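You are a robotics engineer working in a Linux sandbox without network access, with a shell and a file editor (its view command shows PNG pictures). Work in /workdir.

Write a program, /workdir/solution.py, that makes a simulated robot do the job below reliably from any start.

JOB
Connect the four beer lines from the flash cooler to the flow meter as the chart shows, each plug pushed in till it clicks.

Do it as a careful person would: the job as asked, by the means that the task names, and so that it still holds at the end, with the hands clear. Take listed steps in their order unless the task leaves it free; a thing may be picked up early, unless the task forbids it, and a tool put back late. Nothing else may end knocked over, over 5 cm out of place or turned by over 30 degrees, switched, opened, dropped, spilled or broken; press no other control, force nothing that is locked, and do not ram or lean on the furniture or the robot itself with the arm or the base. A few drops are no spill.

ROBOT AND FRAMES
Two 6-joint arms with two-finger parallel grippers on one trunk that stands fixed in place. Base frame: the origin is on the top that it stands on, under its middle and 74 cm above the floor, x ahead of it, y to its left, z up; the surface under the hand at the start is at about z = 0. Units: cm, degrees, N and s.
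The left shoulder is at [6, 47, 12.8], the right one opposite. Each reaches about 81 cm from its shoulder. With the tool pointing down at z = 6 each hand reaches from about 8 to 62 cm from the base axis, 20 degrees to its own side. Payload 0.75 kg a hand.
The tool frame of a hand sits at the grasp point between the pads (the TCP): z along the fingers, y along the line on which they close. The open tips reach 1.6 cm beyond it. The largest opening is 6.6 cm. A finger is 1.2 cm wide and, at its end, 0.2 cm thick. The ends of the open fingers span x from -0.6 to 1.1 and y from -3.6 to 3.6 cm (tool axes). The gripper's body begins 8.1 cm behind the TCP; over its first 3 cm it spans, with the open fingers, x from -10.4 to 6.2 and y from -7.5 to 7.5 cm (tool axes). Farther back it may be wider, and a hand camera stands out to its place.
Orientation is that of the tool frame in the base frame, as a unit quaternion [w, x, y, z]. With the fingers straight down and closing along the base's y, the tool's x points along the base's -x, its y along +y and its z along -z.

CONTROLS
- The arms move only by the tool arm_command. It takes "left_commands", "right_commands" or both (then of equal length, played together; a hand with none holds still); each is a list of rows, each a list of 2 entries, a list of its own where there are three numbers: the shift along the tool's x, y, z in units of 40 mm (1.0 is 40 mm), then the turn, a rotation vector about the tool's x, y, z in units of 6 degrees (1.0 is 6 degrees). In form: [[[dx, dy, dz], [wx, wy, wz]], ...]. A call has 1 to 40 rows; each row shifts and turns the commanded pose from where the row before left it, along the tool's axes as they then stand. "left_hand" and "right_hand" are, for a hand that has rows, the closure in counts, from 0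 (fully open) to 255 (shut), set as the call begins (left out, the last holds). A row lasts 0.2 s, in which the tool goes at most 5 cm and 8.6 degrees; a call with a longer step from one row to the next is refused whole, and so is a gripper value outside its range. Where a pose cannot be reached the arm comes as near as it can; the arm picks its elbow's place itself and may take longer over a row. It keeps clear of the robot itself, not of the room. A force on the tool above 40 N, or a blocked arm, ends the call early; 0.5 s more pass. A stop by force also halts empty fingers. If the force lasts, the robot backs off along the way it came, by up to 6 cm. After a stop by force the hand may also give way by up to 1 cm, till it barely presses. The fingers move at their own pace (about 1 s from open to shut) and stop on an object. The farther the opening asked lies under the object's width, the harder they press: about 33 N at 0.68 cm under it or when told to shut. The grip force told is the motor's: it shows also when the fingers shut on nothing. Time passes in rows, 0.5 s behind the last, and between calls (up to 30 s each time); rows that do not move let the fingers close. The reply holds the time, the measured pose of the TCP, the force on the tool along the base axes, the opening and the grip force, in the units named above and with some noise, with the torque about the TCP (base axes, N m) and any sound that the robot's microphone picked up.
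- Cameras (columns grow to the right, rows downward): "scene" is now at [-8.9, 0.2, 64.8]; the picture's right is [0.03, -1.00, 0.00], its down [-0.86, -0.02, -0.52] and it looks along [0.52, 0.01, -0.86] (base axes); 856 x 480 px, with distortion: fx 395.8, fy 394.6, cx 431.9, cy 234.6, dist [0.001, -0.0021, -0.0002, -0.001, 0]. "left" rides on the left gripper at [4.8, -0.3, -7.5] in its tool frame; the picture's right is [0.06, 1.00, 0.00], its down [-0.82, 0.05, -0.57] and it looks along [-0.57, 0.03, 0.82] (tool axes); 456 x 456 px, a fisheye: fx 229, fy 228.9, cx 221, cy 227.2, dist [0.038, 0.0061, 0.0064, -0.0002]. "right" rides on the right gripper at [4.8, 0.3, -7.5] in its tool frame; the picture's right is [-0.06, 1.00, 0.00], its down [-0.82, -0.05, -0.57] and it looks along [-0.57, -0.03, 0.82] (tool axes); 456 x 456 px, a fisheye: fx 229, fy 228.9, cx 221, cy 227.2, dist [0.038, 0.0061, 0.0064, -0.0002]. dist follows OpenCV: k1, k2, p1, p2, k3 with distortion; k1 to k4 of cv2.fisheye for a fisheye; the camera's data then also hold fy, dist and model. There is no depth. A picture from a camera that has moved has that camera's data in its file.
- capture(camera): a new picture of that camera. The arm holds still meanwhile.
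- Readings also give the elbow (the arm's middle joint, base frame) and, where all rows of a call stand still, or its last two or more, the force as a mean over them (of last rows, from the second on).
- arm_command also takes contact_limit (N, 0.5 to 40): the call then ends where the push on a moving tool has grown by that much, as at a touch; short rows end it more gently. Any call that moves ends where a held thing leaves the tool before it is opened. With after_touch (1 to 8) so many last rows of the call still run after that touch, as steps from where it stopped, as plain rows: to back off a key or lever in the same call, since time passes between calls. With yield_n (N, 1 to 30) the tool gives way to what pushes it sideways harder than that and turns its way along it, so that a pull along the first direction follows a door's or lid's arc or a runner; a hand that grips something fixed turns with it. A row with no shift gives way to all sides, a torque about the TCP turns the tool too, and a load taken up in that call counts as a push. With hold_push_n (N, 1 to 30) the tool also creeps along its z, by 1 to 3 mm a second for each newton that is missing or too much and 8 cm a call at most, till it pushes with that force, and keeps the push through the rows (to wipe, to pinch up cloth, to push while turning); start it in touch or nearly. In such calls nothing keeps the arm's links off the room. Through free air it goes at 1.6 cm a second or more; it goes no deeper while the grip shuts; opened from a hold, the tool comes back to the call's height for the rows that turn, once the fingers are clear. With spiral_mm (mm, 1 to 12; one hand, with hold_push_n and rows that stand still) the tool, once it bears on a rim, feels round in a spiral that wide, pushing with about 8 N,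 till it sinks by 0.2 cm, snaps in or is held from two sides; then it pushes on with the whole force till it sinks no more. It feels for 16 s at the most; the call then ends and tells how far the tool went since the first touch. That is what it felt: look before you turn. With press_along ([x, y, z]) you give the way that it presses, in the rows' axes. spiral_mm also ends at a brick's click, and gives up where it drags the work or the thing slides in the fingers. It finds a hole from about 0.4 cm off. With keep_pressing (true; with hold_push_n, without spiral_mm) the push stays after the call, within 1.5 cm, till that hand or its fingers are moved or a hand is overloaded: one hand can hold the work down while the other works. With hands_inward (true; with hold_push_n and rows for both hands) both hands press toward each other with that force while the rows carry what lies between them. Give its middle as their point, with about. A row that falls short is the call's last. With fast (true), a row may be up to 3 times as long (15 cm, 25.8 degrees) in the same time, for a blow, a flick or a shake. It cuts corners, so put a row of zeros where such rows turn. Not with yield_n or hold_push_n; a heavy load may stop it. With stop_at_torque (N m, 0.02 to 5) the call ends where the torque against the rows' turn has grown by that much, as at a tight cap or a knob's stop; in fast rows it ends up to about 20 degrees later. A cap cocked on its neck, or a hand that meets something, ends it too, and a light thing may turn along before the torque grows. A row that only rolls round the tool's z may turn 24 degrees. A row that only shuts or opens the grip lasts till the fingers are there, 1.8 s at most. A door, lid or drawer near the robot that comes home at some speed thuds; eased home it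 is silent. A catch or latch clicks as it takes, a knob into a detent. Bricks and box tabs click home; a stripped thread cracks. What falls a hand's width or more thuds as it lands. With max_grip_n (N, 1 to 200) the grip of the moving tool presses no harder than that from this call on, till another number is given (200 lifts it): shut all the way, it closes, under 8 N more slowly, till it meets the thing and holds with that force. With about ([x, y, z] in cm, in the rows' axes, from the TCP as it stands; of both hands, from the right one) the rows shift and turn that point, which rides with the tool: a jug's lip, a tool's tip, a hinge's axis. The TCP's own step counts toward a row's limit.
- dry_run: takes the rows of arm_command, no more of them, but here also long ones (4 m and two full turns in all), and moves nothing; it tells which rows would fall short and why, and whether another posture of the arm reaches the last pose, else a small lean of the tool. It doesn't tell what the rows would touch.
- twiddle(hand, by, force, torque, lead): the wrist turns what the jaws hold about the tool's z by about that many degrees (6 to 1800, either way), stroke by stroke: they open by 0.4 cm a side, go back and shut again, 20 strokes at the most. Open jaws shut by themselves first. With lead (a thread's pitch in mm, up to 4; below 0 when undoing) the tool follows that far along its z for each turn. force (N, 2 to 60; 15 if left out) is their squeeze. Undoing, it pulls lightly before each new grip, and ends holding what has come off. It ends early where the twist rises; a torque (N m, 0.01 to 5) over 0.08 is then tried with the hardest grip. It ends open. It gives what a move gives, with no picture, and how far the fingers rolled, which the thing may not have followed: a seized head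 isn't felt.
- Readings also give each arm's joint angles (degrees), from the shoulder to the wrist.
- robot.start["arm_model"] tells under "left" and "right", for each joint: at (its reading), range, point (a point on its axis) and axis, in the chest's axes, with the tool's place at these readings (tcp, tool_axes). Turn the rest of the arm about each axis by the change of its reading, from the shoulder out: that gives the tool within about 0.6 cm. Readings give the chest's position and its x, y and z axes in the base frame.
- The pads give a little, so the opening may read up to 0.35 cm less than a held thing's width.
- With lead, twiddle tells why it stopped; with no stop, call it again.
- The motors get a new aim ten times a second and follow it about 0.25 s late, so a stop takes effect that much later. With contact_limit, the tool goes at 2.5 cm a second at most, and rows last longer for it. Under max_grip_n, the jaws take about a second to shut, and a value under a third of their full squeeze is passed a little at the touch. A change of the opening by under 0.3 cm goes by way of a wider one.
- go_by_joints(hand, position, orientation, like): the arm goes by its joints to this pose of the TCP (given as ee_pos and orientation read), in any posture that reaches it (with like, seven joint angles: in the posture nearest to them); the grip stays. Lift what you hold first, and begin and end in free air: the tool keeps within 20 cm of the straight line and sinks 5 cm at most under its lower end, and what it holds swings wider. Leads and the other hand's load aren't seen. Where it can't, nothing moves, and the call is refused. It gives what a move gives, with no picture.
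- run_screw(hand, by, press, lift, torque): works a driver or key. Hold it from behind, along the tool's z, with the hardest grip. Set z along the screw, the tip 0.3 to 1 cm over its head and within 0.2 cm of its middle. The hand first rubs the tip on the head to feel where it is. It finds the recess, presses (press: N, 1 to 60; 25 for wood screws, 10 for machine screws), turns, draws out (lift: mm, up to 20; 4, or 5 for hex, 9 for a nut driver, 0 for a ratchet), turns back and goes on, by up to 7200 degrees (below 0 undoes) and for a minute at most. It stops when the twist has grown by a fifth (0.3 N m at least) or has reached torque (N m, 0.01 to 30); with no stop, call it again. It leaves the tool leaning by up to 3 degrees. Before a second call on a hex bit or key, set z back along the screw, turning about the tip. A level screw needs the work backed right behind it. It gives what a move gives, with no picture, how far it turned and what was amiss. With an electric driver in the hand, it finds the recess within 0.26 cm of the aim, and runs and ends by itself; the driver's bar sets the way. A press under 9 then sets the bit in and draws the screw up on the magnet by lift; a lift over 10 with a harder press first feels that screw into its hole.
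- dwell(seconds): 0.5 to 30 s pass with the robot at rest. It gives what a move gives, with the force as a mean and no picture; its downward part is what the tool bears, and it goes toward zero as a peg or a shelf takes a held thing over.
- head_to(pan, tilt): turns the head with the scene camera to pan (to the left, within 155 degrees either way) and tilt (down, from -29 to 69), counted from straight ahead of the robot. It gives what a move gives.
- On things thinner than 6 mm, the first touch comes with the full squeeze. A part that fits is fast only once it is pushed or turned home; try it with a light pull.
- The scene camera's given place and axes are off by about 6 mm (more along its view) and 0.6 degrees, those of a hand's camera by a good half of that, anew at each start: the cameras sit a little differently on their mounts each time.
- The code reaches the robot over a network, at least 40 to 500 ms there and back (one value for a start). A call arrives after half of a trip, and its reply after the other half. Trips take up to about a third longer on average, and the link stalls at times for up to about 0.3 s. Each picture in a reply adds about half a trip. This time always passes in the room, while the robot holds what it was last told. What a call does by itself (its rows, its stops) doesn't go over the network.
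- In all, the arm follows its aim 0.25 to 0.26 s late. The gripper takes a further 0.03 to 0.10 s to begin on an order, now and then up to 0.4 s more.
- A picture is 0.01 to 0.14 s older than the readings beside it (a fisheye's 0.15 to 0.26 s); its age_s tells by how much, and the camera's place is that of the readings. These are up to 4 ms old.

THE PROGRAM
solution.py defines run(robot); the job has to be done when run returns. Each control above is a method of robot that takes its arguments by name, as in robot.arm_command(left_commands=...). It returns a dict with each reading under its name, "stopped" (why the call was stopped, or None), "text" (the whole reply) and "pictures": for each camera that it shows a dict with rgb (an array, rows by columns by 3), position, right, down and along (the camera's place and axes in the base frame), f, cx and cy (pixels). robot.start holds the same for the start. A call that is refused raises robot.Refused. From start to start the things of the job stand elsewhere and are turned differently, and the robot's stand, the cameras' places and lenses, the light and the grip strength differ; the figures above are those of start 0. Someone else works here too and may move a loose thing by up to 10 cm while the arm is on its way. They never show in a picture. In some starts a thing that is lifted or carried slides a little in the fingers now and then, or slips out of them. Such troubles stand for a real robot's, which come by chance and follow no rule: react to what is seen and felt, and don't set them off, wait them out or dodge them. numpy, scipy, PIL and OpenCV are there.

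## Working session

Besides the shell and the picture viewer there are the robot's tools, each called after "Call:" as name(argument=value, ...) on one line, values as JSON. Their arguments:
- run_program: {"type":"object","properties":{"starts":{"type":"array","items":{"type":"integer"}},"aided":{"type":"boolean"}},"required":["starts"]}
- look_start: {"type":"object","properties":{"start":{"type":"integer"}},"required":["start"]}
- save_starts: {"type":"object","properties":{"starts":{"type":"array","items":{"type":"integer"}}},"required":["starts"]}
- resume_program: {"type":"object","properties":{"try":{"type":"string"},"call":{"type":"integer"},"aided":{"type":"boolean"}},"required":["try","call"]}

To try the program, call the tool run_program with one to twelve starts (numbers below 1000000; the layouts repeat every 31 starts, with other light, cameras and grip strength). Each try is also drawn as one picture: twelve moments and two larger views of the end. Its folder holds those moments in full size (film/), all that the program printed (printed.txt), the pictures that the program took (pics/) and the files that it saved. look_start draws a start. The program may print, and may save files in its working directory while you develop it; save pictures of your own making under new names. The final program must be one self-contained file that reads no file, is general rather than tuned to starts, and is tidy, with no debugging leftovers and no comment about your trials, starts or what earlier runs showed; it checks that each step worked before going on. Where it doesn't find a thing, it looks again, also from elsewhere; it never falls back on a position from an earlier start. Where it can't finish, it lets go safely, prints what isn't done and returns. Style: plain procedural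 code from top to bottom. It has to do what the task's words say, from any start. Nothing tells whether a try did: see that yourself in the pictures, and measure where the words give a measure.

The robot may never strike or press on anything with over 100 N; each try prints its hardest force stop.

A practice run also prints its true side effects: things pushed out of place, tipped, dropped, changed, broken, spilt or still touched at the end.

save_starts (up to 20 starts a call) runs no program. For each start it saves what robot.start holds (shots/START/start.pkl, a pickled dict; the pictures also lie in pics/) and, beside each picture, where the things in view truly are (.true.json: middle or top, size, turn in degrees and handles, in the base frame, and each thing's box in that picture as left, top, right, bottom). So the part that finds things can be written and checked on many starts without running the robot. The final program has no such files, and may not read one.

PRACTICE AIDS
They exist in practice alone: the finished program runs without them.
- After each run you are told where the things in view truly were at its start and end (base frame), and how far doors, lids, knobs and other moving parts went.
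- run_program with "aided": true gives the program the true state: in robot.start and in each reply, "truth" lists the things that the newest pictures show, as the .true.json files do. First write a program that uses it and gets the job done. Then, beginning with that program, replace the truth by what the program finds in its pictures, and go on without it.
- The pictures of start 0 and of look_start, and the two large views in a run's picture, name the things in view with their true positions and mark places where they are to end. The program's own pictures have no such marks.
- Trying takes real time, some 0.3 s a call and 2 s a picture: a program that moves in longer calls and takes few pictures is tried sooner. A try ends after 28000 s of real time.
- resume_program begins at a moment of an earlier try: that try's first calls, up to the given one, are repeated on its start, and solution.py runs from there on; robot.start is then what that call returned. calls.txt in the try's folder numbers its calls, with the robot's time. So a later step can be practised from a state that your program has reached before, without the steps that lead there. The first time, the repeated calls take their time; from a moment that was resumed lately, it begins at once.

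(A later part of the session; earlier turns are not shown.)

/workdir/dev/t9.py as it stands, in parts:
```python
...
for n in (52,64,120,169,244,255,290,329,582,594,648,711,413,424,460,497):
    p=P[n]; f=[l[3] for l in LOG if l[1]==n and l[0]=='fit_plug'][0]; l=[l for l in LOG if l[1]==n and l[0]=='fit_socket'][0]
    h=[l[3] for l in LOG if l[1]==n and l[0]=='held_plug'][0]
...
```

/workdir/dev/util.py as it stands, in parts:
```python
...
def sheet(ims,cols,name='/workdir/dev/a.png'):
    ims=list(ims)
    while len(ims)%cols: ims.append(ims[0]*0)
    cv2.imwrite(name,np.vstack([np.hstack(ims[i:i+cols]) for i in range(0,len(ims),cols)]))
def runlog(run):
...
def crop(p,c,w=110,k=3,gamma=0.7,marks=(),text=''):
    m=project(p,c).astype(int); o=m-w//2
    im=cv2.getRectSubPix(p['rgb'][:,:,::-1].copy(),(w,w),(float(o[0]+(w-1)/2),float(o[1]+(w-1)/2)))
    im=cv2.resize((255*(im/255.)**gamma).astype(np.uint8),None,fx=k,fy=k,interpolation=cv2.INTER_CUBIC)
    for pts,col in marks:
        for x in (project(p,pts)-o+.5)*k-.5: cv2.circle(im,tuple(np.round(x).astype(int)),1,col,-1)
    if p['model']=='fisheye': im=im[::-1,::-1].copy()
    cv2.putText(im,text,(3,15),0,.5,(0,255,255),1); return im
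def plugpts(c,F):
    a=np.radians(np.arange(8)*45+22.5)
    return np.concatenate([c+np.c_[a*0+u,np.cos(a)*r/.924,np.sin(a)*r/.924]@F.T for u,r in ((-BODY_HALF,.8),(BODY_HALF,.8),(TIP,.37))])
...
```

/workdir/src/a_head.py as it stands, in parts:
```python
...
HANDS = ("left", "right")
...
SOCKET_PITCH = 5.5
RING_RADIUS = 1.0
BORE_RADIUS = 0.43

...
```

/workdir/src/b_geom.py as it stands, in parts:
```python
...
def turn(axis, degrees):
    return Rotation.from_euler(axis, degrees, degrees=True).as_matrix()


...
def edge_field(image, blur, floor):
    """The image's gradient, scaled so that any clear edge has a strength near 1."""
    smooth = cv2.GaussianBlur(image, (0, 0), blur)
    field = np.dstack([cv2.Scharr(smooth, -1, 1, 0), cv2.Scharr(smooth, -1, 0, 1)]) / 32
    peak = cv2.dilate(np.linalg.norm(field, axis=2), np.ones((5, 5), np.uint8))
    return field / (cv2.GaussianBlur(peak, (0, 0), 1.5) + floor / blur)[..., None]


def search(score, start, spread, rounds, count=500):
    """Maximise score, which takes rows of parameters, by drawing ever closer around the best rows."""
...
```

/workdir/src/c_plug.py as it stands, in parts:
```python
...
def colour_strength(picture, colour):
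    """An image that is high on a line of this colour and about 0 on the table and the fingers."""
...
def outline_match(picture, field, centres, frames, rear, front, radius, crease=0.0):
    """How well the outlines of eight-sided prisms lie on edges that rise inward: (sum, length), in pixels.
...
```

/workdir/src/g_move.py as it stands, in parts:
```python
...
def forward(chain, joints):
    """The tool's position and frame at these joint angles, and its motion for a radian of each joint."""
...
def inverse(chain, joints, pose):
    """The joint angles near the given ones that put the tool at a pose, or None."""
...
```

View /workdir/dev/a.png

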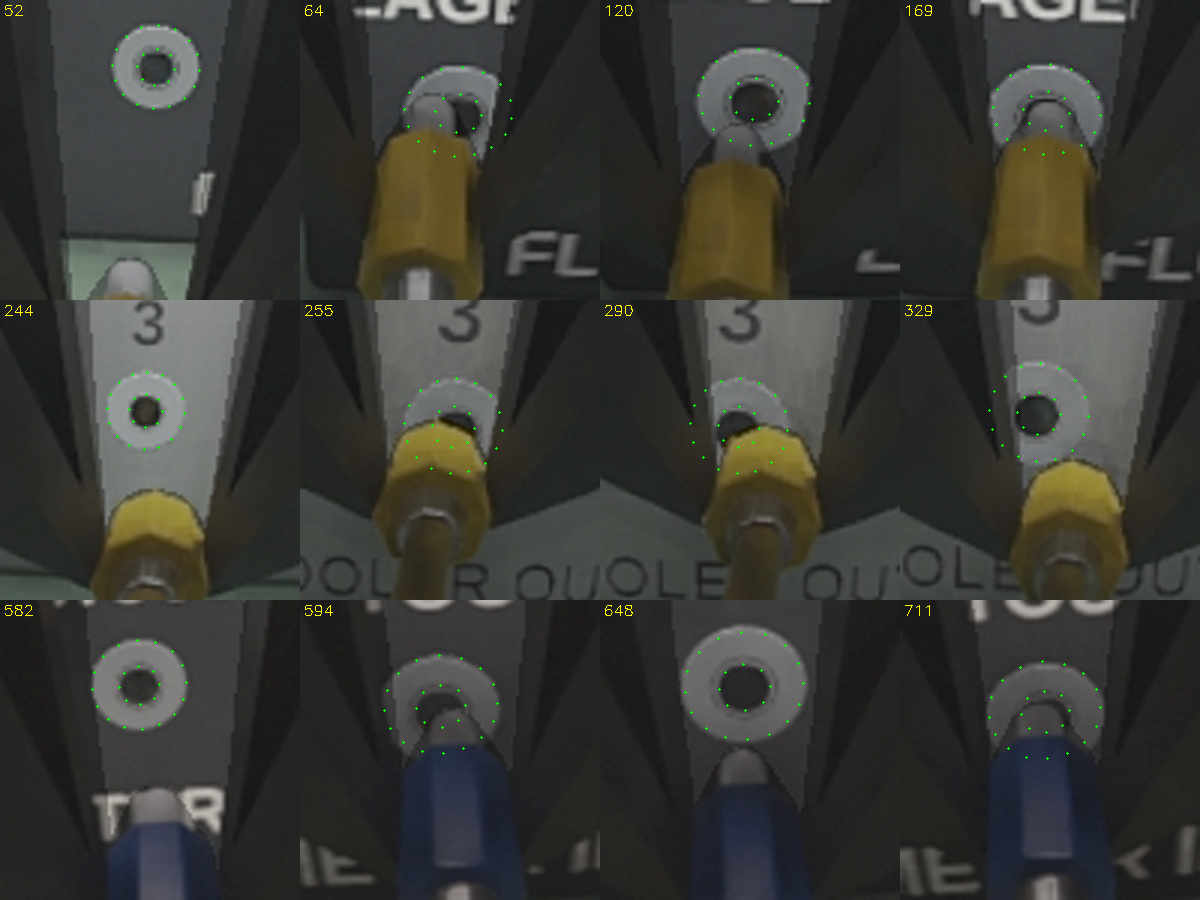

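```bash
cd /workdir; sed -i 's/^RING_RADIUS = 1.0/RING_RADIUS = 1.06/; s/^BORE_RADIUS = 0.43/BORE_RADIUS = 0.41/' src/a_head.py; python3 dev/t9.py | grep -v '^\[' | cut -c1-120; python3 - <<'EOF'
exec(open('dev/util.py').read())
LOG,CMD,rig,P=runlog('016')
for c in CMD:
    if 178<c['n']<218 or 32<c['n']<46: print(c['n'],c['rows'],c['pose'][:3],(c['aim']-c['pose'])[:3],c['F'],c['w'])
EOF
sed -n '219,232p' runs/016_start0/calls.txt | tr '\n' ';'
```

```text
12 [45.95 29.97  3.76] [ 3.95  0.   -0.44]
15 [46.26 -0.36  3.5 ] [2.29 0.   0.32]
21 [47.08 -4.01  4.75] [-2.33  0.   -0.07]
52 [46.55  7.56  4.31] [46.6   7.56  4.3 ] true socket [46.51  6.17  4.63]
64 [46.45  7.08  4.64] [46.06  7.09  4.85] true socket [46.36  5.83  5.04]
120 [46.57  7.09  4.62] [46.4   7.08  4.71] true socket [46.45  5.86  5.03]
169 [46.77  7.1   4.5 ] [46.53  7.11  4.62] true socket [46.65  5.91  4.98]
244 [46.96 27.6   4.6 ] [46.98 27.61  4.6 ] true socket [46.29 25.36  4.96]
255 [47.18 27.12  4.63] [46.76 27.1   4.7 ] true socket [46.57 24.95  5.04]
290 [47.14 27.12  4.6 ] [46.62 27.08  4.7 ] true socket [46.49 24.97  4.99]
329 [47.12 27.14  4.65] [46.7  27.11  4.69] true socket [46.38 24.94  5.01]
582 [46.7  -6.22  4.91] [46.68 -6.22  4.91] true socket 
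594 [46.99 -6.05  4.83] [46.71 -6.03  4.98] true socket 
648 [47.03 -6.03  4.87] [46.84 -6.02  4.94] true socket 
711 [47.11 -6.07  4.81] [47.33 -6.07  4.71] true socket 
413 [46.99 27.57  4.67] [47.01 27.57  4.67] true socket [46.3  25.39  4.94]
424 [47.19 27.13  4.68] [47.15 27.12  4.68] true socket [46.56 24.92  5.  ]
460 [47.03 27.11  4.65] [47.07 27.12  4.65] true socket [46.47 25.    4.96]
497 [47.08 27.12  4.66] [46.47 27.04  4.74] true socket [46.4  25.02  4.99]
33 2 [41.09 -6.18  5.57] [ 0.11  0.29 -0.91] [ 0.9 -0.6  1.3] 2.62
34 2 [41.08 -6.18  5.3 ] [-0.05  0.42 -1.14] [ 0.5 -1.1  1.8] 2.62
35 2 [41.03 -6.01  4.78] [-0.17  0.38 -1.12] [ 0.8 -1.9  0.9] 2.62
36 2 [40.99 -5.89  4.2 ] [-0.26  0.26 -1.04] [ 0.8 -1.   0.7] 2.62
37 2 [41.02 -5.91  3.82] [-0.4   0.21 -1.16] [-1.4  1.2  1.6] 2.62
38 2 [41.05 -5.92  3.5 ] [-0.55  0.15 -1.34] [1.4 0.1 0.6] 2.62
39 2 [40.94 -5.98  2.99] [-0.59  0.16 -1.26] [-0.1  0.6  1.6] 2.62
40 14 [40.93 -5.97  2.29] [-0.58  0.15 -3.36] [-1.6  1.7  0.2] 2.58
41 1 [40.88 -5.92  2.28] [ 0.05 -0.05  0.41] [-1.   0.3  0. ] 2.59
42 5 [40.9 -5.9  2.3] [ 0.03 -0.07  0.39] [-0.7  0.6 -0.3] 1.78
43 9 [41.08 -6.24  2.11] [-0.15  0.27 -1.02] [ 1.8 -3.3  2. ] 1.78
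44 1 [40.93 -6.03  2.11] [ 0.15 -0.21  0.4 ] [ 1.1 -1.5 -0.1] 1.77
45 5 [40.94 -5.99  2.13] [ 0.14 -0.25  0.38] [ 1.9 -3.   1.1] 1.56
179 2 [43.51  7.18  6.  ] [ 0.42 -0.05 -0.78] [-4.4  4.3  0.7] 1.56
180 2 [43.78  7.    5.98] [ 0.45  0.09 -0.74] [-2.5  4.4 -0.2] 1.56
181 2 [43.87  7.01  6.01] [ 0.66  0.18 -0.75] [-3.7  4.1 -0.8] 1.56
182 2 [43.99  7.01  6.02] [ 0.84  0.27 -0.75] [-5.6  5.   1. ] 1.56
183 2 [44.03  7.01  6.02] [ 1.09  0.37 -0.73] [-7.4  5.8  1.3] 1.56
184 2 [44.09  6.98  6.05] [ 1.33  0.5  -0.75] [-7.8  6.2  1.6] 1.56
185 2 [44.29  6.96  6.03] [ 1.43  0.64 -0.72] [-8.9  7.2  2.5] 1.56
186 2 [44.44  6.96  6.05] [ 1.58  0.78 -0.73] [-9.   5.6  1.3] 1.56
187 2 [44.59  6.98  6.06] [ 1.72  0.92 -0.74] [-11.9   6.1   3.1] 1.56
188 3 [44.59  7.02  6.1 ] [ 0.   -0.04 -0.04] [ 2.6 -1.9 -4.1] 1.56
189 5 [44.57  7.    6.11] [ 0.02 -0.02 -0.05] [ 1.9 -3.3 -0.3] 2.34
190 7 [41.55  7.23  5.88] [-0.19 -0.16 -0.  ] [ 4.2 -4.3 -0.6] 2.34
191 2 [41.62  7.03  6.1 ] [-0.03 -0.29 -0.59] [-2.5  4.1  0.7] 2.34
192 5 [41.69  6.92  6.13] [-0.1  -0.24 -0.19] [-2.1  3.7  0. ] 1.07
193 2 [41.72  6.84  5.93] [ 0.12 -0.03 -0.27] [-1.5  2.7  0.5] 1.07
194 2 [41.85  6.77  5.88] [ 0.23  0.24 -0.4 ] [-1.2  2.   0.9] 1.08
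195 2 [42.16  6.85  5.8 ] [ 0.17  0.4  -0.47] [-1.1  0.4  0.7] 1.07
196 2 [42.33  6.91  5.72] [ 0.24  0.54 -0.49] [-2.   0.3  1.6] 1.07
197 2 [42.36  6.92  5.68] [ 0.46  0.7  -0.49] [-1.9 -0.9  1.9] 1.08
198 2 [42.37  6.94  5.63] [ 0.69  0.84 -0.45] [-3.6  1.8  1.8] 1.08
199 2 [42.39  6.95  5.6 ] [ 0.92  0.98 -0.4 ] [-4.   1.   2.2] 1.08
200 2 [42.41  6.97  5.56] [ 1.15  1.1  -0.31] [-4.3 -0.4  2.5] 1.07
201 2 [42.41  7.    5.52] [ 1.39  1.21 -0.19] [-6.5  2.5  3.1] 1.07
202 2 [42.41  7.02  5.53] [ 1.64  1.31 -0.1 ] [-8.1  3.   0.6] 1.07
203 2 [42.42  7.03  5.55] [ 1.88  1.4  -0.01] [-9.5  4.3  0.6] 1.07
204 2 [42.43  6.99  5.53] [2.11 1.54 0.1 ] [-12.4   5.3   1.7] 1.08
205 2 [42.43  6.97  5.53] [2.36 1.69 0.21] [-12.3   6.4   2. ] 1.08
206 2 [42.44  6.98  5.53] [2.6  1.82 0.33] [-11.3   4.8   1. ] 1.07
207 2 [42.45  6.99  5.54] [2.83 1.95 0.43] [-12.8   4.8  -0.2] 1.07
208 2 [42.44  6.97  5.62] [3.09 2.11 0.46] [-14.1   4.6   0. ] 1.08
209 2 [42.46  6.94  5.65] [3.32 2.29 0.49] [-16.2   5.    0.5] 1.08
210 2 [42.5   6.96  5.62] [3.52 2.44 0.56] [-16.3   5.3   1.1] 1.08
211 2 [42.57  6.92  5.67] [3.7  2.64 0.57] [-19.    6.1   0.2] 1.08
212 2 [42.63  6.94  5.68] [3.88 2.82 0.59] [-17.7   5.1   1. ] 1.08
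213 2 [42.67  6.93  5.7 ] [4.09 3.01 0.6 ] [-19.1   6.1   1. ] 1.08
214 2 [42.7   6.94  5.69] [4.3  3.2  0.62] [-19.    5.    0.6] 1.08
215 2 [42.73  6.93  5.69] [4.52 3.4  0.63] [-20.7   6.1   1.4] 1.08
216 2 [43.02  7.04  5.78] [4.47 3.49 0.57] [-18.6   2.1   0.8] 1.04
217 8 [42.98  7.03  5.83] [ 0.04  0.01 -0.05] [-2.6  2.1  1.8] 1.05
219 293.0 s arm_command;220 294.6 s arm_command;221 296.3 s arm_command;222 299.5 s arm_command;223 299.7 s capture;224 304.2 s arm_command;225 306.3 s arm_command;226 306.6 s capture;227 309.3 s arm_command;228 309.5 s capture;229 311.1 s arm_command;230 312.3 s arm_command;231 313.4 s arm_command;232 315.7 s arm_command;
```

```bash
cd /workdir; cat > dev/t4.py <<'EOF'
exec(open('dev/util.py').read())
for run in sys.argv[1:]:
  LOG,CMD,rig,P=runlog(run)
  for h in HANDS:
    ch=rig[h]['chain']; seqs=[];cur=[]
    for c in CMD:
        if c['hand']!=h: continue
        if c['F'][0]<-4.5 and not c['stopped'] and c['pose'][0]>38 and c['pose'][2]<8:
            q=c['joints']; qa=inverse(ch,q,c['aim']); J=forward(ch,q)[2]
            cur.append(np.r_[np.radians(qa-q),-(J[:3].T@c['F']/100+J[3:].T/20@c['M'])])
        else:
            if len(cur)>2: seqs.append(np.array(cur)-np.mean(cur,0))
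            cur=[]
    if not seqs: continue
    A=np.concatenate(seqs); print(run,h,len(A),[(round((A[:,j]@A[:,j+6])/(A[:,j]@A[:,j])),round(np.corrcoef(A[:,j],A[:,j+6])[0,1],2)) for j in range(6)])
EOF
python3 dev/t4.py 016
```

```text
016 left 113 [(76, np.float64(0.97)), (27, np.float64(0.24)), (189, np.float64(0.83)), (57, np.float64(0.94)), (70, np.float64(0.59)), (2, np.float64(0.19))]
016 right 111 [(78, np.float64(0.99)), (39, np.float64(0.57)), (119, np.float64(0.59)), (59, np.float64(0.98)), (-12, np.float64(-0.08)), (10, np.float64(0.61))]
```

```bash
cd /workdir; cat > dev/t10.py <<'EOF'
exec(open('dev/util.py').read())
LOG,CMD,rig,P=runlog('016')
from scipy.optimize import minimize
ims=[]
for n in (30,32,228,396,565,52,120,582,648,244,413):
    p=P[n]; l=[l for l in LOG if l[1]==n and l[0]=='fit_plug'][0]; col=l[2][0]; c,F,q=l[3]
    be=edge_field(colour_strength(p,col),0.8,3.0); se=edge_field(colour_strength(p,'white'),0.8,3.0)
    def sc(rows):
        out=[]
        for r in rows:
            cs=(c+F@r[:3])[None]; Fs=(F@turn('xyz',r[3:6]))[None]
            out.append(outline_match(p,be,cs,Fs,-r[6],r[6],0.8,0.5)[0][0]+outline_match(p,se,cs,Fs,r[7]-.9,r[7],r[8])[0][0]*(n not in(244,413)))
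        return np.array(out)
    b=search(sc,[0,0,0,0,0,0,1.4,3.0,.4],[.2,.03,.15,3,2,1,.1,.15,.03],14,200)
    print(n,col,b,sc(b[None]).round(1),sc(np.array([[0,0,0,0,0,0,1.4,3.0,.4]])).round(1))
    if n in (32,228,565,648): ims.append(crop(p,c+F[:,0]*.5,80,4,marks=[(plugpts(c,F),(255,0,255))],text=str(n)))
sheet(ims,4)
EOF
python3 dev/t10.py
```

```text
30 yellow [-0.15 -0.07  0.16 -0.91 -2.97 -0.89  1.31  2.9   0.34] [148.3] [143.7]
32 yellow [-0.05 -0.02  0.04 -2.68 -2.07 -0.81  1.36  2.99  0.35] [154.2] [151.9]
228 yellow [-0.09 -0.    0.03 -1.35 -1.51  0.7   1.27  2.88  0.39] [116.4] [115.1]
396 yellow [-0.26 -0.01  0.19 -2.92 -6.11 -0.07  1.2   2.58  0.32] [131.2] [124.8]
565 blue [-0.22 -0.01  0.27 -3.4  -6.88 -0.24  1.28  2.68  0.36] [148.2] [143.1]
52 yellow [-0.07  0.02  0.05  5.66  1.65 -0.43  1.4   3.17  0.39] [124.6] [121.1]
120 yellow [ 0.01  0.   -0.01  0.15  2.39 -0.06  1.44  3.28  0.38] [108.8] [104.9]
582 blue [-0.1   0.01  0.08  1.23 -1.99  0.13  1.31  2.9   0.37] [119.2] [116.2]
648 blue [-0.19 -0.01  0.15 -4.26 -2.21  0.32  1.27  2.83  0.37] [100.3] [99.1]
244 yellow [ 0.02  0.01  0.   12.38  0.53  0.06  1.46  2.93  0.35] [97.9] [90.8]
413 yellow [-0.1   0.    0.02  2.27 -0.73 -0.3   1.3   3.08  0.4 ] [101.7] [101.4]
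```

View /workdir/dev/a.png

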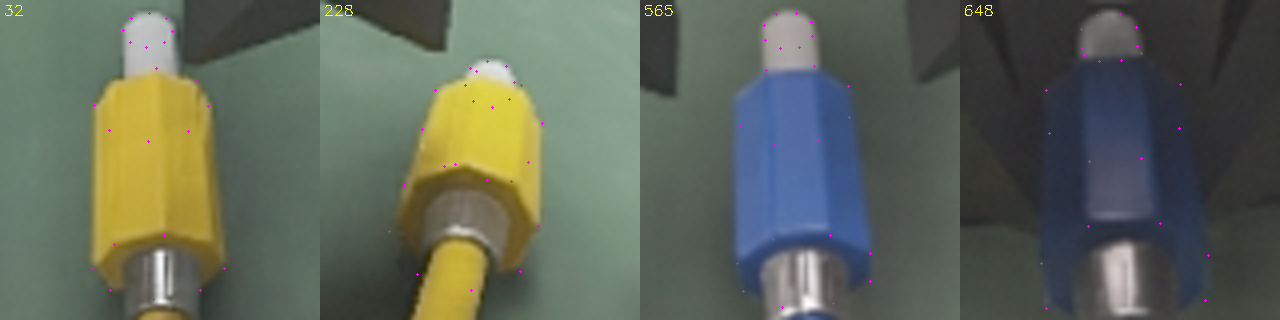

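```bash
cd /workdir; ls; ls runs | tail; wc -l src/*.py dev/*.py; cat dev/build.sh; cat src/a_head.py src/b_geom.py
```

```text
__pycache__
dev
pics
runs
shots
solution.py
src
start0
008_start0
009_start2
009_start6
010_start0
011_start0
012_start0
013_start0
014_start0
015_start0
016_start0
   45 src/a_head.py
   77 src/b_geom.py
  126 src/c_plug.py
   28 src/d_hand.py
  113 src/e_socket.py
  204 src/g_move.py
  122 src/h_plan.py
  296 src/i_job.py
   49 dev/cal.py
   75 dev/dbg.py
   20 dev/geo.py
   30 dev/kin.py
   24 dev/lag.py
    1 dev/model0.py
   14 dev/mont.py
   13 dev/sheet.py
   17 dev/t1.py
   17 dev/t10.py
    8 dev/t2.py
    8 dev/t3.py
   15 dev/t4.py
    9 dev/t5.py
   16 dev/t6.py
   10 dev/t7.py
   20 dev/t8.py
   20 dev/t9.py
   42 dev/util.py
   31 dev/x10.py
   16 dev/x11.py
   15 dev/x12.py
   13 dev/x13.py
   27 dev/x9.py
   46 dev/xlib.py
 1567 total
#!/bin/bash
# build.sh [extra files appended after the sources]
cat /workdir/src/*.py "$@" > /workdir/solution.py
python3 -m py_compile /workdir/solution.py
"""Connect the four beer lines from the flash cooler to the flow meter as the chart shows.

The head camera finds the sockets and the loose plugs. The hands lie a few degrees and up to 2 cm from
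their readings, so every grasp and every insertion is aimed with the camera of the hand that does it.
Lengths are in cm and angles in degrees. A frame is a 3 x 3 matrix whose columns are its axes.
"""
import itertools

import cv2
import numpy as np
from scipy.spatial.transform import Rotation

COLOURS = ("red", "white", "yellow", "blue")
HANDS = ("left", "right")
UP = np.array([0.0, 0.0, 1.0])

# A plug's frame sits in the middle of its eight-sided body: x toward the tip, z through the upper flat.
BODY_HALF = 1.4
BODY_RADIUS = 0.8
STEM_RADIUS = 0.4
TIP = 3.0

# The fingers end this far beyond the tool centre point.
FINGER_END = 1.6
HOLD_HEIGHT = 1.2
ORDER = ("yellow", "blue", "red", "white")
VIEWS = ((10, 57), (30, 66), (-15, 62), (10, 45))
MISSES = (((0, 0), (0, 0.2)), ((0, 0), (0, -0.2)), ((0.2, 0), (-0.2, 0), (0, 0.4), (0, -0.4)))
ROLLS = (0, -10, 10, -20, 20, -30, 30)
PITCHES = {"cooler": (45,), "meter": (22, 33, 45)}
CHART = {"red": {"cooler": 0, "meter": 1}, "white": {"cooler": 1, "meter": 3},
         "yellow": {"cooler": 2, "meter": 0}, "blue": {"cooler": 3, "meter": 2}}

# Each unit has a level row of four sockets, a grey ring around a dark bore each.
SOCKET_HEIGHT = 5.0
SOCKET_PITCH = 5.5
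RING_RADIUS = 1.06
BORE_RADIUS = 0.41

JOINTS = [0, 1, 3, 4, 5, 6]
DEAD_BAND = np.array([0.27, 0.5, 0.5, 0.12, 0.12, 0.3])
STRAIGHT_ELBOW = 15.0
FULL_OPENING = 6.6
PARK = {"left": np.array([24.0, 45, 28, 0, 0, 0]), "right": np.array([24.0, -42, 28, 0, 0, 0])}


# ---------------------------------------------------------------- geometry and cameras

def turn(axis, degrees):
    return Rotation.from_euler(axis, degrees, degrees=True).as_matrix()


def unit(vectors):
    return vectors / np.linalg.norm(vectors, axis=-1, keepdims=True)


def heading(vector):
    return float(np.degrees(np.arctan2(vector[1], vector[0])))


def camera_axes(picture):
    return np.array([picture["right"], picture["down"], picture["along"]], float).T


def project(picture, points):
    """Pixels (column, row) of points in the base frame."""
    x, y, z = np.moveaxis((points - picture["position"]) @ camera_axes(picture), -1, 0)
    k = picture["dist"]
    if picture["model"] == "fisheye":
        radius = np.hypot(x, y) + 1e-9
        angle = np.arctan2(radius, z)
        t = angle * angle
        scale = angle * (1 + t * (k[0] + t * (k[1] + t * (k[2] + t * k[3])))) / radius
        u, v = x * scale, y * scale
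    else:
        x, y = x / np.maximum(z, 1e-3), y / np.maximum(z, 1e-3)
        t = np.minimum(x * x + y * y, 4.0)
        scale = 1 + t * (k[0] + t * (k[1] + t * k[4]))
        u = x * scale + 2 * k[2] * x * y + k[3] * (t + 2 * x * x)
        v = y * scale + 2 * k[3] * x * y + k[2] * (t + 2 * y * y)
    return np.stack([picture["f"] * u + picture["cx"], picture["fy"] * v + picture["cy"]], -1)


def rays(picture, pixels):
    """Directions in the base frame in which these pixels look."""
    matrix = np.array([[picture["f"], 0, picture["cx"]], [0, picture["fy"], picture["cy"]], [0, 0, 1]])
    lens = cv2.fisheye if picture["model"] == "fisheye" else cv2
    flat = lens.undistortPoints(np.array(pixels, float).reshape(-1, 1, 2), matrix, np.array(picture["dist"], float))
    return unit(np.c_[flat.reshape(-1, 2), np.ones(len(flat))] @ camera_axes(picture).T)


def sample(image, pixels):
    """Values of a float image at pixels of any shape; 0 outside it."""
    flat = pixels.reshape(-1, 2).astype(np.float32)
    grid = np.concatenate([flat, np.zeros((-len(flat) % 1024, 2), np.float32)]).reshape(-1, 1024, 2)
    values = cv2.remap(image, grid, None, cv2.INTER_LINEAR)
    return values.reshape(grid.shape[0] * 1024, -1)[:len(flat)].reshape(pixels.shape[:-1] + image.shape[2:])


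def ramp(values, low, high):
    return np.clip((values - low) / (high - low), 0, 1)


def edge_field(image, blur, floor):
    """The image's gradient, scaled so that any clear edge has a strength near 1."""
    smooth = cv2.GaussianBlur(image, (0, 0), blur)
    field = np.dstack([cv2.Scharr(smooth, -1, 1, 0), cv2.Scharr(smooth, -1, 0, 1)]) / 32
    peak = cv2.dilate(np.linalg.norm(field, axis=2), np.ones((5, 5), np.uint8))
    return field / (cv2.GaussianBlur(peak, (0, 0), 1.5) + floor / blur)[..., None]


def search(score, start, spread, rounds, count=500):
    """Maximise score, which takes rows of parameters, by drawing ever closer around the best rows."""
    draws = np.random.default_rng(0)
    mean, cover = np.array(start, float), np.diag(np.square(spread))
    for _ in range(rounds):
        rows = draws.multivariate_normal(mean, cover, count)
        best = rows[np.argsort(-score(rows))[:count // 10]]
        cover = 0.8 * (best - mean).T @ (best - mean) / len(best) + 0.1 * cover
        mean = best.mean(0)
    return mean
```

```bash
cd /workdir; cat src/g_move.py src/h_plan.py
```

```text
# ---------------------------------------------------------------- arms
# A pose is [x, y, z, yaw, pitch, roll]. At zero angles the fingers point down; pitch leans their tips
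# toward yaw, which is the way a held plug points, and roll turns the hand about that way.

def tool_frame(pose):
    return Rotation.from_euler("ZXY", [pose[3], pose[5], 180 - pose[4]], degrees=True).as_matrix()


def wrapped(angle):
    return (angle + 180) % 360 - 180


def pose_of(position, frame, yaw_near):
    yaw, roll, lean = Rotation.from_matrix(frame).as_euler("ZXY", degrees=True)
    return np.r_[position, yaw_near + wrapped(yaw - yaw_near), wrapped(180 - lean), roll]


def arm_chain(start, hand):
    """An arm's joint axes, ranges and tool in the base frame, as they stand at the start."""
    model, chest = start["arm_model"][hand], np.array(start["chest axes"], float)
    chain = {name: np.array(model[name], float)[JOINTS] for name in ("at", "range", "point", "axis")}
    chain["point"] = chain["point"] @ chest + start["chest position"]
    chain["axis"] = unit(chain["axis"] @ chest)
    chain["tcp"] = np.array(model["tcp"]) @ chest + start["chest position"]
    chain["tool"] = Rotation.from_matrix((np.array(model["tool_axes"]) @ chest).T).as_matrix()
    return chain


def forward(chain, joints):
    """The tool's position and frame at these joint angles, and its motion for a radian of each joint."""
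    turns = Rotation.from_rotvec(chain["axis"] * (joints - chain["at"])[:, None], degrees=True).as_matrix()
    frame, shift, points, axes = np.eye(3), np.zeros(3), [], []
    for point, axis, rotation in zip(chain["point"], chain["axis"], turns):
        points.append(frame @ point + shift)
        axes.append(frame @ axis)
        shift = shift + frame @ (point - rotation @ point)
        frame = frame @ rotation
    position = frame @ chain["tcp"] + shift
    return position, frame @ chain["tool"], np.c_[np.cross(axes, position - np.array(points)), 20 * np.array(axes)].T


def inverse(chain, joints, pose):
    """The joint angles near the given ones that put the tool at a pose, or None."""
    wanted = tool_frame(pose)
    for _ in range(25):
        position, frame, motion = forward(chain, joints)
        error = np.r_[pose[:3] - position, 20 * Rotation.from_matrix(wanted @ frame.T).as_rotvec()]
        if np.linalg.norm(error) < 0.005:
            return joints
        step = np.degrees(np.linalg.solve(motion.T @ motion + 0.3 * np.eye(6), motion.T @ error))
        joints = joints + step * min(1, 20 / np.abs(step).max())
    return None


def between(first, last, step, swing):
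    """Poses on the straight way from first (left out) to last, at most step cm and swing degrees apart."""
    change = last - first
    count = int(max(np.linalg.norm(change[:3]) / step, np.linalg.norm(change[3:]) / swing)) + 1
    return [first + change * (i + 1) / count for i in range(count)]


def route_margin(chain, joints, poses):
    """By how many degrees the arm stays off its stops, its full stretch and a straight wrist along a route."""
    margin = np.inf
    for first, last in zip(poses, poses[1:]):
        for pose in between(first, last, 10, 20):
            joints = inverse(chain, joints, pose)
            if joints is None:
                return -np.inf
            margin = min(margin, *(joints - chain["range"][:, 0]), *(chain["range"][:, 1] - joints),
                         (joints[2] - STRAIGHT_ELBOW) / 2, joints[4] - 5)
            if margin < 0:
                return margin
    return margin


def take_readings(rig, reply):
    for hand in HANDS:
        arm = rig[hand]
        w, x, y, z = reply[hand + "_orientation"]
        arm["pose"] = pose_of(reply[hand + "_ee_pos"], Rotation.from_quat([x, y, z, w]).as_matrix(), arm["aim"][3])
        coarse = np.array(reply[hand + "_joint angles"], float)[JOINTS]
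        fine = inverse(arm["chain"], coarse, arm["pose"])
        arm["joints"] = coarse if fine is None else fine
        arm["width"], arm["force"] = reply[hand + "_width"], np.array(reply[hand + "_contact_force"])
    rig["clicks"] += any(line.startswith("heard") and ("snap" in line or "click" in line)
                         for line in reply["text"].splitlines())


def command(rig, hand, poses, opening=None, **options):
    """Send the hand's aim through these poses, a row each. Returns the reply."""
    arm, rows = rig[hand], []
    for first, last in zip([arm["aim"]] + poses, poses):
        frame = tool_frame(first)
        swing = Rotation.from_matrix(frame.T @ tool_frame(last)).as_rotvec(degrees=True)
        rows.append([((last[:3] - first[:3]) @ frame / 4).tolist(), (swing / 6).tolist()])
    if opening is not None:
        options[hand + "_hand"] = round(255 * (1 - opening / FULL_OPENING))
    reply = rig["robot"].arm_command(**{hand + "_commands": rows}, **options)
    arm["aim"] = poses[-1]
    take_readings(rig, reply)
    if reply["stopped"]:
        arm["aim"], arm["lead"] = arm["pose"], np.zeros(6)
    return reply


def aim_with_lead(arm, joints, lead):
    return pose_of(*forward(arm["chain"], joints + lead)[:2], arm["aim"][3])


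def move(rig, hand, pose, step=3.0, opening=None):
    """Go straight to a pose through free air. Returns whether the hand got there unhindered.

    A joint trails its aim by its dead band, so the aim leads by that much in the way the joint is going.
    """
    arm = rig[hand]
    before = near_end = joints = arm["joints"]
    for passed in between(arm["pose"], pose, 4, 10):
        near_end, joints = joints, inverse(arm["chain"], joints, passed)
        if joints is None:
            return False
    way = np.sign(joints - near_end) * (np.abs(joints - near_end) > 0.025)
    lead = np.where(way == 0, arm["lead"], way * DEAD_BAND)
    aim = aim_with_lead(arm, joints, lead)
    aim[3] = pose[3] + wrapped(aim[3] - pose[3])
    poses = between(arm["aim"], aim, step, 2.2 * step + 1)
    poses[-1:] = [(poses[-2] + 2 * aim) / 3, aim, aim] if len(poses) > 1 else [aim, aim]
    for first in range(0, len(poses), 40):
        if command(rig, hand, poses[first:first + 40], opening)["stopped"]:
            return False
    moved = (arm["joints"] - before) * way > 0.06
    arm["lead"] = np.where(moved, lead, np.clip(joints + lead - arm["joints"], -DEAD_BAND, DEAD_BAND))
    arm["aim"] = aim_with_lead(arm, arm["joints"], arm["lead"])
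    return bool(np.linalg.norm(arm["pose"][:3] - pose[:3]) < 2.5)


def follow(rig, hand, poses, step=3.0):
    return all(move(rig, hand, pose, step) for pose in poses)


def tool_point(arm, point):
    """Where a point given in the tool's axes is now."""
    return arm["pose"][:3] + tool_frame(arm["pose"]) @ point


def creep(rig, hand, point, goal, way, step, force):
    """Feed a point of the tool along way to a goal, steering it back onto its line after each step.

    It ends at the goal, at a click, or when the hand pushes with this force. Returns the distance left.
    """
    arm, clicks, pushes = rig[hand], rig["clicks"], []
    for _ in range(40):
        error = goal - tool_point(arm, point)
        left = error @ way
        friction = np.clip(np.mean(pushes[1:3]), 0, 8) if len(pushes) > 3 else 3.0
        if left < 0.1 or rig["clicks"] > clicks or pushes and pushes[-1] > min(force + friction, 35):
            break
        shift = 0.7 * np.clip(error - left * way, -0.4, 0.4) + min(left, step) * way
        if command(rig, hand, [arm["aim"] + np.r_[shift, 0, 0, 0]] * 2)["stopped"]:
            break
        pushes.append(-arm["force"] @ way)
    return float((goal - tool_point(arm, point)) @ way)


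def relax(rig, hand):
    """Stop pushing, without moving the hand."""
    arm = rig[hand]
    command(rig, hand, between(arm["aim"], arm["pose"], 0.8, 3))
    arm["lead"] = np.zeros(6)


def touch_down(rig, hand, depth):
    """Lower the hand by at most depth until it meets something, then ease off. Returns the height of the touch."""
    arm = rig[hand]
    reply = command(rig, hand, between(arm["aim"], arm["aim"] - np.r_[depth * UP, 0, 0, 0], 0.2, 5), contact_limit=4)
    height = arm["pose"][2]
    if reply["stopped"]:
        command(rig, hand, [arm["aim"] + np.r_[0.4 * UP, 0, 0, 0]])
    return height


def set_opening(rig, hand, opening):
    command(rig, hand, [rig[hand]["aim"]] * 5, opening)


def look(rig, hand):
    """A picture from a hand's camera, with the camera's place corrected."""
    picture = dict(rig["robot"].capture(camera=hand)["pictures"][hand])
    picture["position"] = picture["position"] + tool_frame(rig[hand]["pose"]) @ rig[hand]["camera"]
    return picture


def make_rig(robot):
    """What the program knows of the robot: for each hand its chain, its aim and its readings."""
    rig = {"robot": robot, "clicks": 0, "rows": {}, "done": []}
    for hand in HANDS:
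        rig[hand] = {"chain": arm_chain(robot.start, hand), "aim": np.zeros(6), "lead": np.zeros(6),
                     "camera": np.zeros(3), "rows": {}}
    take_readings(rig, robot.start)
    for hand in HANDS:
        rig[hand]["aim"] = rig[hand]["pose"]
    return rig



# ---------------------------------------------------------------- planning

def shifted(pose, shift):
    return pose + np.r_[shift, 0, 0, 0]


def hold_pose(centre, yaw, pitch, roll):
    """The pose at which the fingers lie on a level plug's body."""
    offset = [-0.1 - 0.018 * pitch, 0, HOLD_HEIGHT + 0.015 * abs(roll)]
    return np.r_[centre + turn("ZX", [yaw, roll]) @ offset, yaw, pitch, roll]


def socket_place(rig, job):
    """A job's socket as the head camera places it."""
    colour, name = job
    return row_places(rig["rows"][name], np.eye(3))[CHART[colour][name]]


def obstacles(rig):
    """Boxes (low corner, high corner) around the cooler, the meter, the chart and the plugs that are in."""
    cooler, meter = rig["rows"]["cooler"], rig["rows"]["meter"]
    boxes = [(cooler + [0, -11.3, -9], cooler + [30, 11.3, 13.5]), (meter + [0, -11.3, -9], meter + [9, 11.3, 4.3]),
             (meter + [8, -18, -9], meter + [30, 18, 35])]
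    boxes += [(socket_place(rig, job) - [4, 0.8, 0.8], socket_place(rig, job) + [0, 0.8, 0.8]) for job in rig["done"]]
    return np.array(boxes)


def clearance(boxes, poses):
    """The least distance between the hand and the boxes along a route."""
    edges = [((0, 1.5, 1.6), (0, 3.5, -5)), ((-2, 2, -4), (-3, 7.5, -8.1)), ((-3, 7.5, -8.1), (-3, 7.5, -11)),
             ((-3, 7.5, -8.1), (3, 7.5, -8.1)), ((-3, 0, -8.1), (-3, 7.5, -8.1)), ((3, 0, -8.1), (3, 7.5, -8.1)),
             ((-4, 2.2, -8.1), (-10.4, 2.2, -8.1)), ((-10.4, 2.2, -8.1), (-10.4, 2.2, -11)),
             ((6.2, 2, -8.1), (4, 4, -22)), ((-4, 4, -11), (-4, 4, -22))]
    half = np.concatenate([np.linspace(first, last, 5) for first, last in edges])
    hull = np.concatenate([half, half * [1, -1, 1]])
    passed = [pose for first, last in zip(poses, poses[1:]) for pose in between(first, last, 4, 12)]
    points = np.concatenate([pose[:3] + hull @ tool_frame(pose).T for pose in passed])[:, None]
    outside = np.maximum(boxes[:, 0] - points, points - boxes[:, 1])
    return float((np.linalg.norm(np.maximum(outside, 0), axis=2) + np.minimum(outside.max(2), 0)).min())


def route_score(rig, hand, poses, tight=0):
    """Above 0 if the hand can go through these poses from its parking place. The last tight ones may near a unit."""
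    room = clearance(obstacles(rig), poses[:len(poses) - tight])
    if room < 0:
        return room
    margin = route_margin(rig[hand]["chain"], rig[hand]["parked"], [PARK[hand]] + poses)
    return min(margin, 4 * room, 14)


def way_down(rig, grasp):
    """Poses from high up to a grasp on the table, the last but one of them for a first look."""
    high = np.r_[min(grasp[0], rig["rows"]["meter"][0] - 10), grasp[1], 22, grasp[3], min(grasp[4], 30), grasp[5]]
    return [high, shifted(grasp, 7 * UP), grasp]


def way_across(rig, grasp, goal):
    """Poses that lift a plug, draw it back from the units and turn it above a goal."""
    back = rig["rows"]["meter"][0] - 17
    return [shifted(grasp, 7 * UP), np.r_[min(grasp[0], back), grasp[1], 14, grasp[3], min(grasp[4], 30), grasp[5]],
            np.r_[min(goal[0], back), goal[1], 14, goal[3], min(goal[4], 30), goal[5]]]


def way_in(rig, hand, job, pitch, roll):
    """Poses that bring a held plug in front of a job's socket, and into it."""
    colour, name = job
    middle, frame = rig[hand]["rows"][name]
    socket = row_places(middle, frame)[CHART[colour][name]]
    home = hold_pose(socket - (BODY_HALF + 0.4) * frame[:, 0], heading(frame[:, 0]), pitch, roll)
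    return [shifted(home, [-14, 0, 9]), shifted(home, [-8, 0, 3]), home]


def plan_plugging(rig, job, centre, yaw):
    """The best way to take a plug from the table straight to its socket, or None."""
    plans = []
    for hand, pitch in itertools.product(HANDS, PITCHES[job[1]]):
        if job[1] not in rig[hand]["rows"]:
            continue
        grasps = [way_down(rig, hold_pose(centre, yaw, pitch, roll)) for roll in ROLLS[:5]]
        entries = [way_in(rig, hand, job, pitch, roll) for roll in (0, -12, 12, -24, 24)]
        down = max(grasps, key=lambda poses: route_score(rig, hand, poses) - 0.3 * abs(poses[-1][5]))
        entry = max(entries, key=lambda poses: route_score(rig, hand, poses, 1) - 0.15 * abs(poses[-1][5]))
        across = way_across(rig, down[-1], entry[1]) + [entry[1]]
        score = route_score(rig, hand, down + across + [entry[2]], 1)
        if score > 0:
            plans.append({"hand": hand, "down": down, "across": across, "direct": True,
                          "score": score - 0.2 * abs(down[-1][5]) - 0.05 * abs(entry[-1][5]) - 0.04 * pitch})
    return max(plans, key=lambda plan: plan["score"], default=None)


def resting_places(rig, job, near):
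    """Places and yaws on the bare table from which a plug can be taken straight to its socket, the best first."""
    socket, outward = socket_place(rig, job), 1 if job[1] == "cooler" else -1
    places = [np.array([socket[0] - back, socket[1] + outward * aside, BODY_RADIUS])
              for aside, back in itertools.product(range(-6, 22, 3), range(13, 29, 3))]
    around = np.array(list(itertools.product(np.arange(-2.5, 2.6, 0.5), np.arange(-5, 5.1, 0.5), [0])))
    bare = sample(rig["masks"]["table"], project(rig["scene"], np.array(places)[:, None] + around)).mean(1)
    for index in np.argsort(np.linalg.norm(places - near, axis=1) - 100 * bare)[:16]:
        plans = [plan_plugging(rig, job, places[index], outward * yaw) for yaw in (65, 95)]
        if all(plan and plan["score"] > 5 for plan in plans):
            yield places[index], outward * 70


def plan_moving(rig, job, centre, yaw):
    """A way to lay a plug where it can be taken to its socket from, or None."""
    for place, place_yaw in itertools.islice(resting_places(rig, job, centre), 4):
        plans = []
        for hand, flip, pitch, roll in itertools.product(HANDS, (0, -180, 180), (5, 25, 45), ROLLS):
            down = way_down(rig, hold_pose(centre, yaw + flip, pitch, roll))
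            if abs(yaw + flip) > 200 or route_score(rig, hand, down) <= 0:
                continue
            rest = hold_pose(place, yaw + flip + wrapped(place_yaw - yaw), pitch, 0)
            across = way_across(rig, down[-1], rest) + [shifted(rest, 3 * UP)]
            score = route_score(rig, hand, down + across + [rest])
            if score > 0:
                plans.append({"hand": hand, "down": down, "across": across, "direct": False,
                              "score": score - 0.2 * abs(roll) - 0.02 * abs(flip) - 0.05 * abs(pitch - 25)})
        if plans:
            return max(plans, key=lambda plan: plan["score"])
    return None
```

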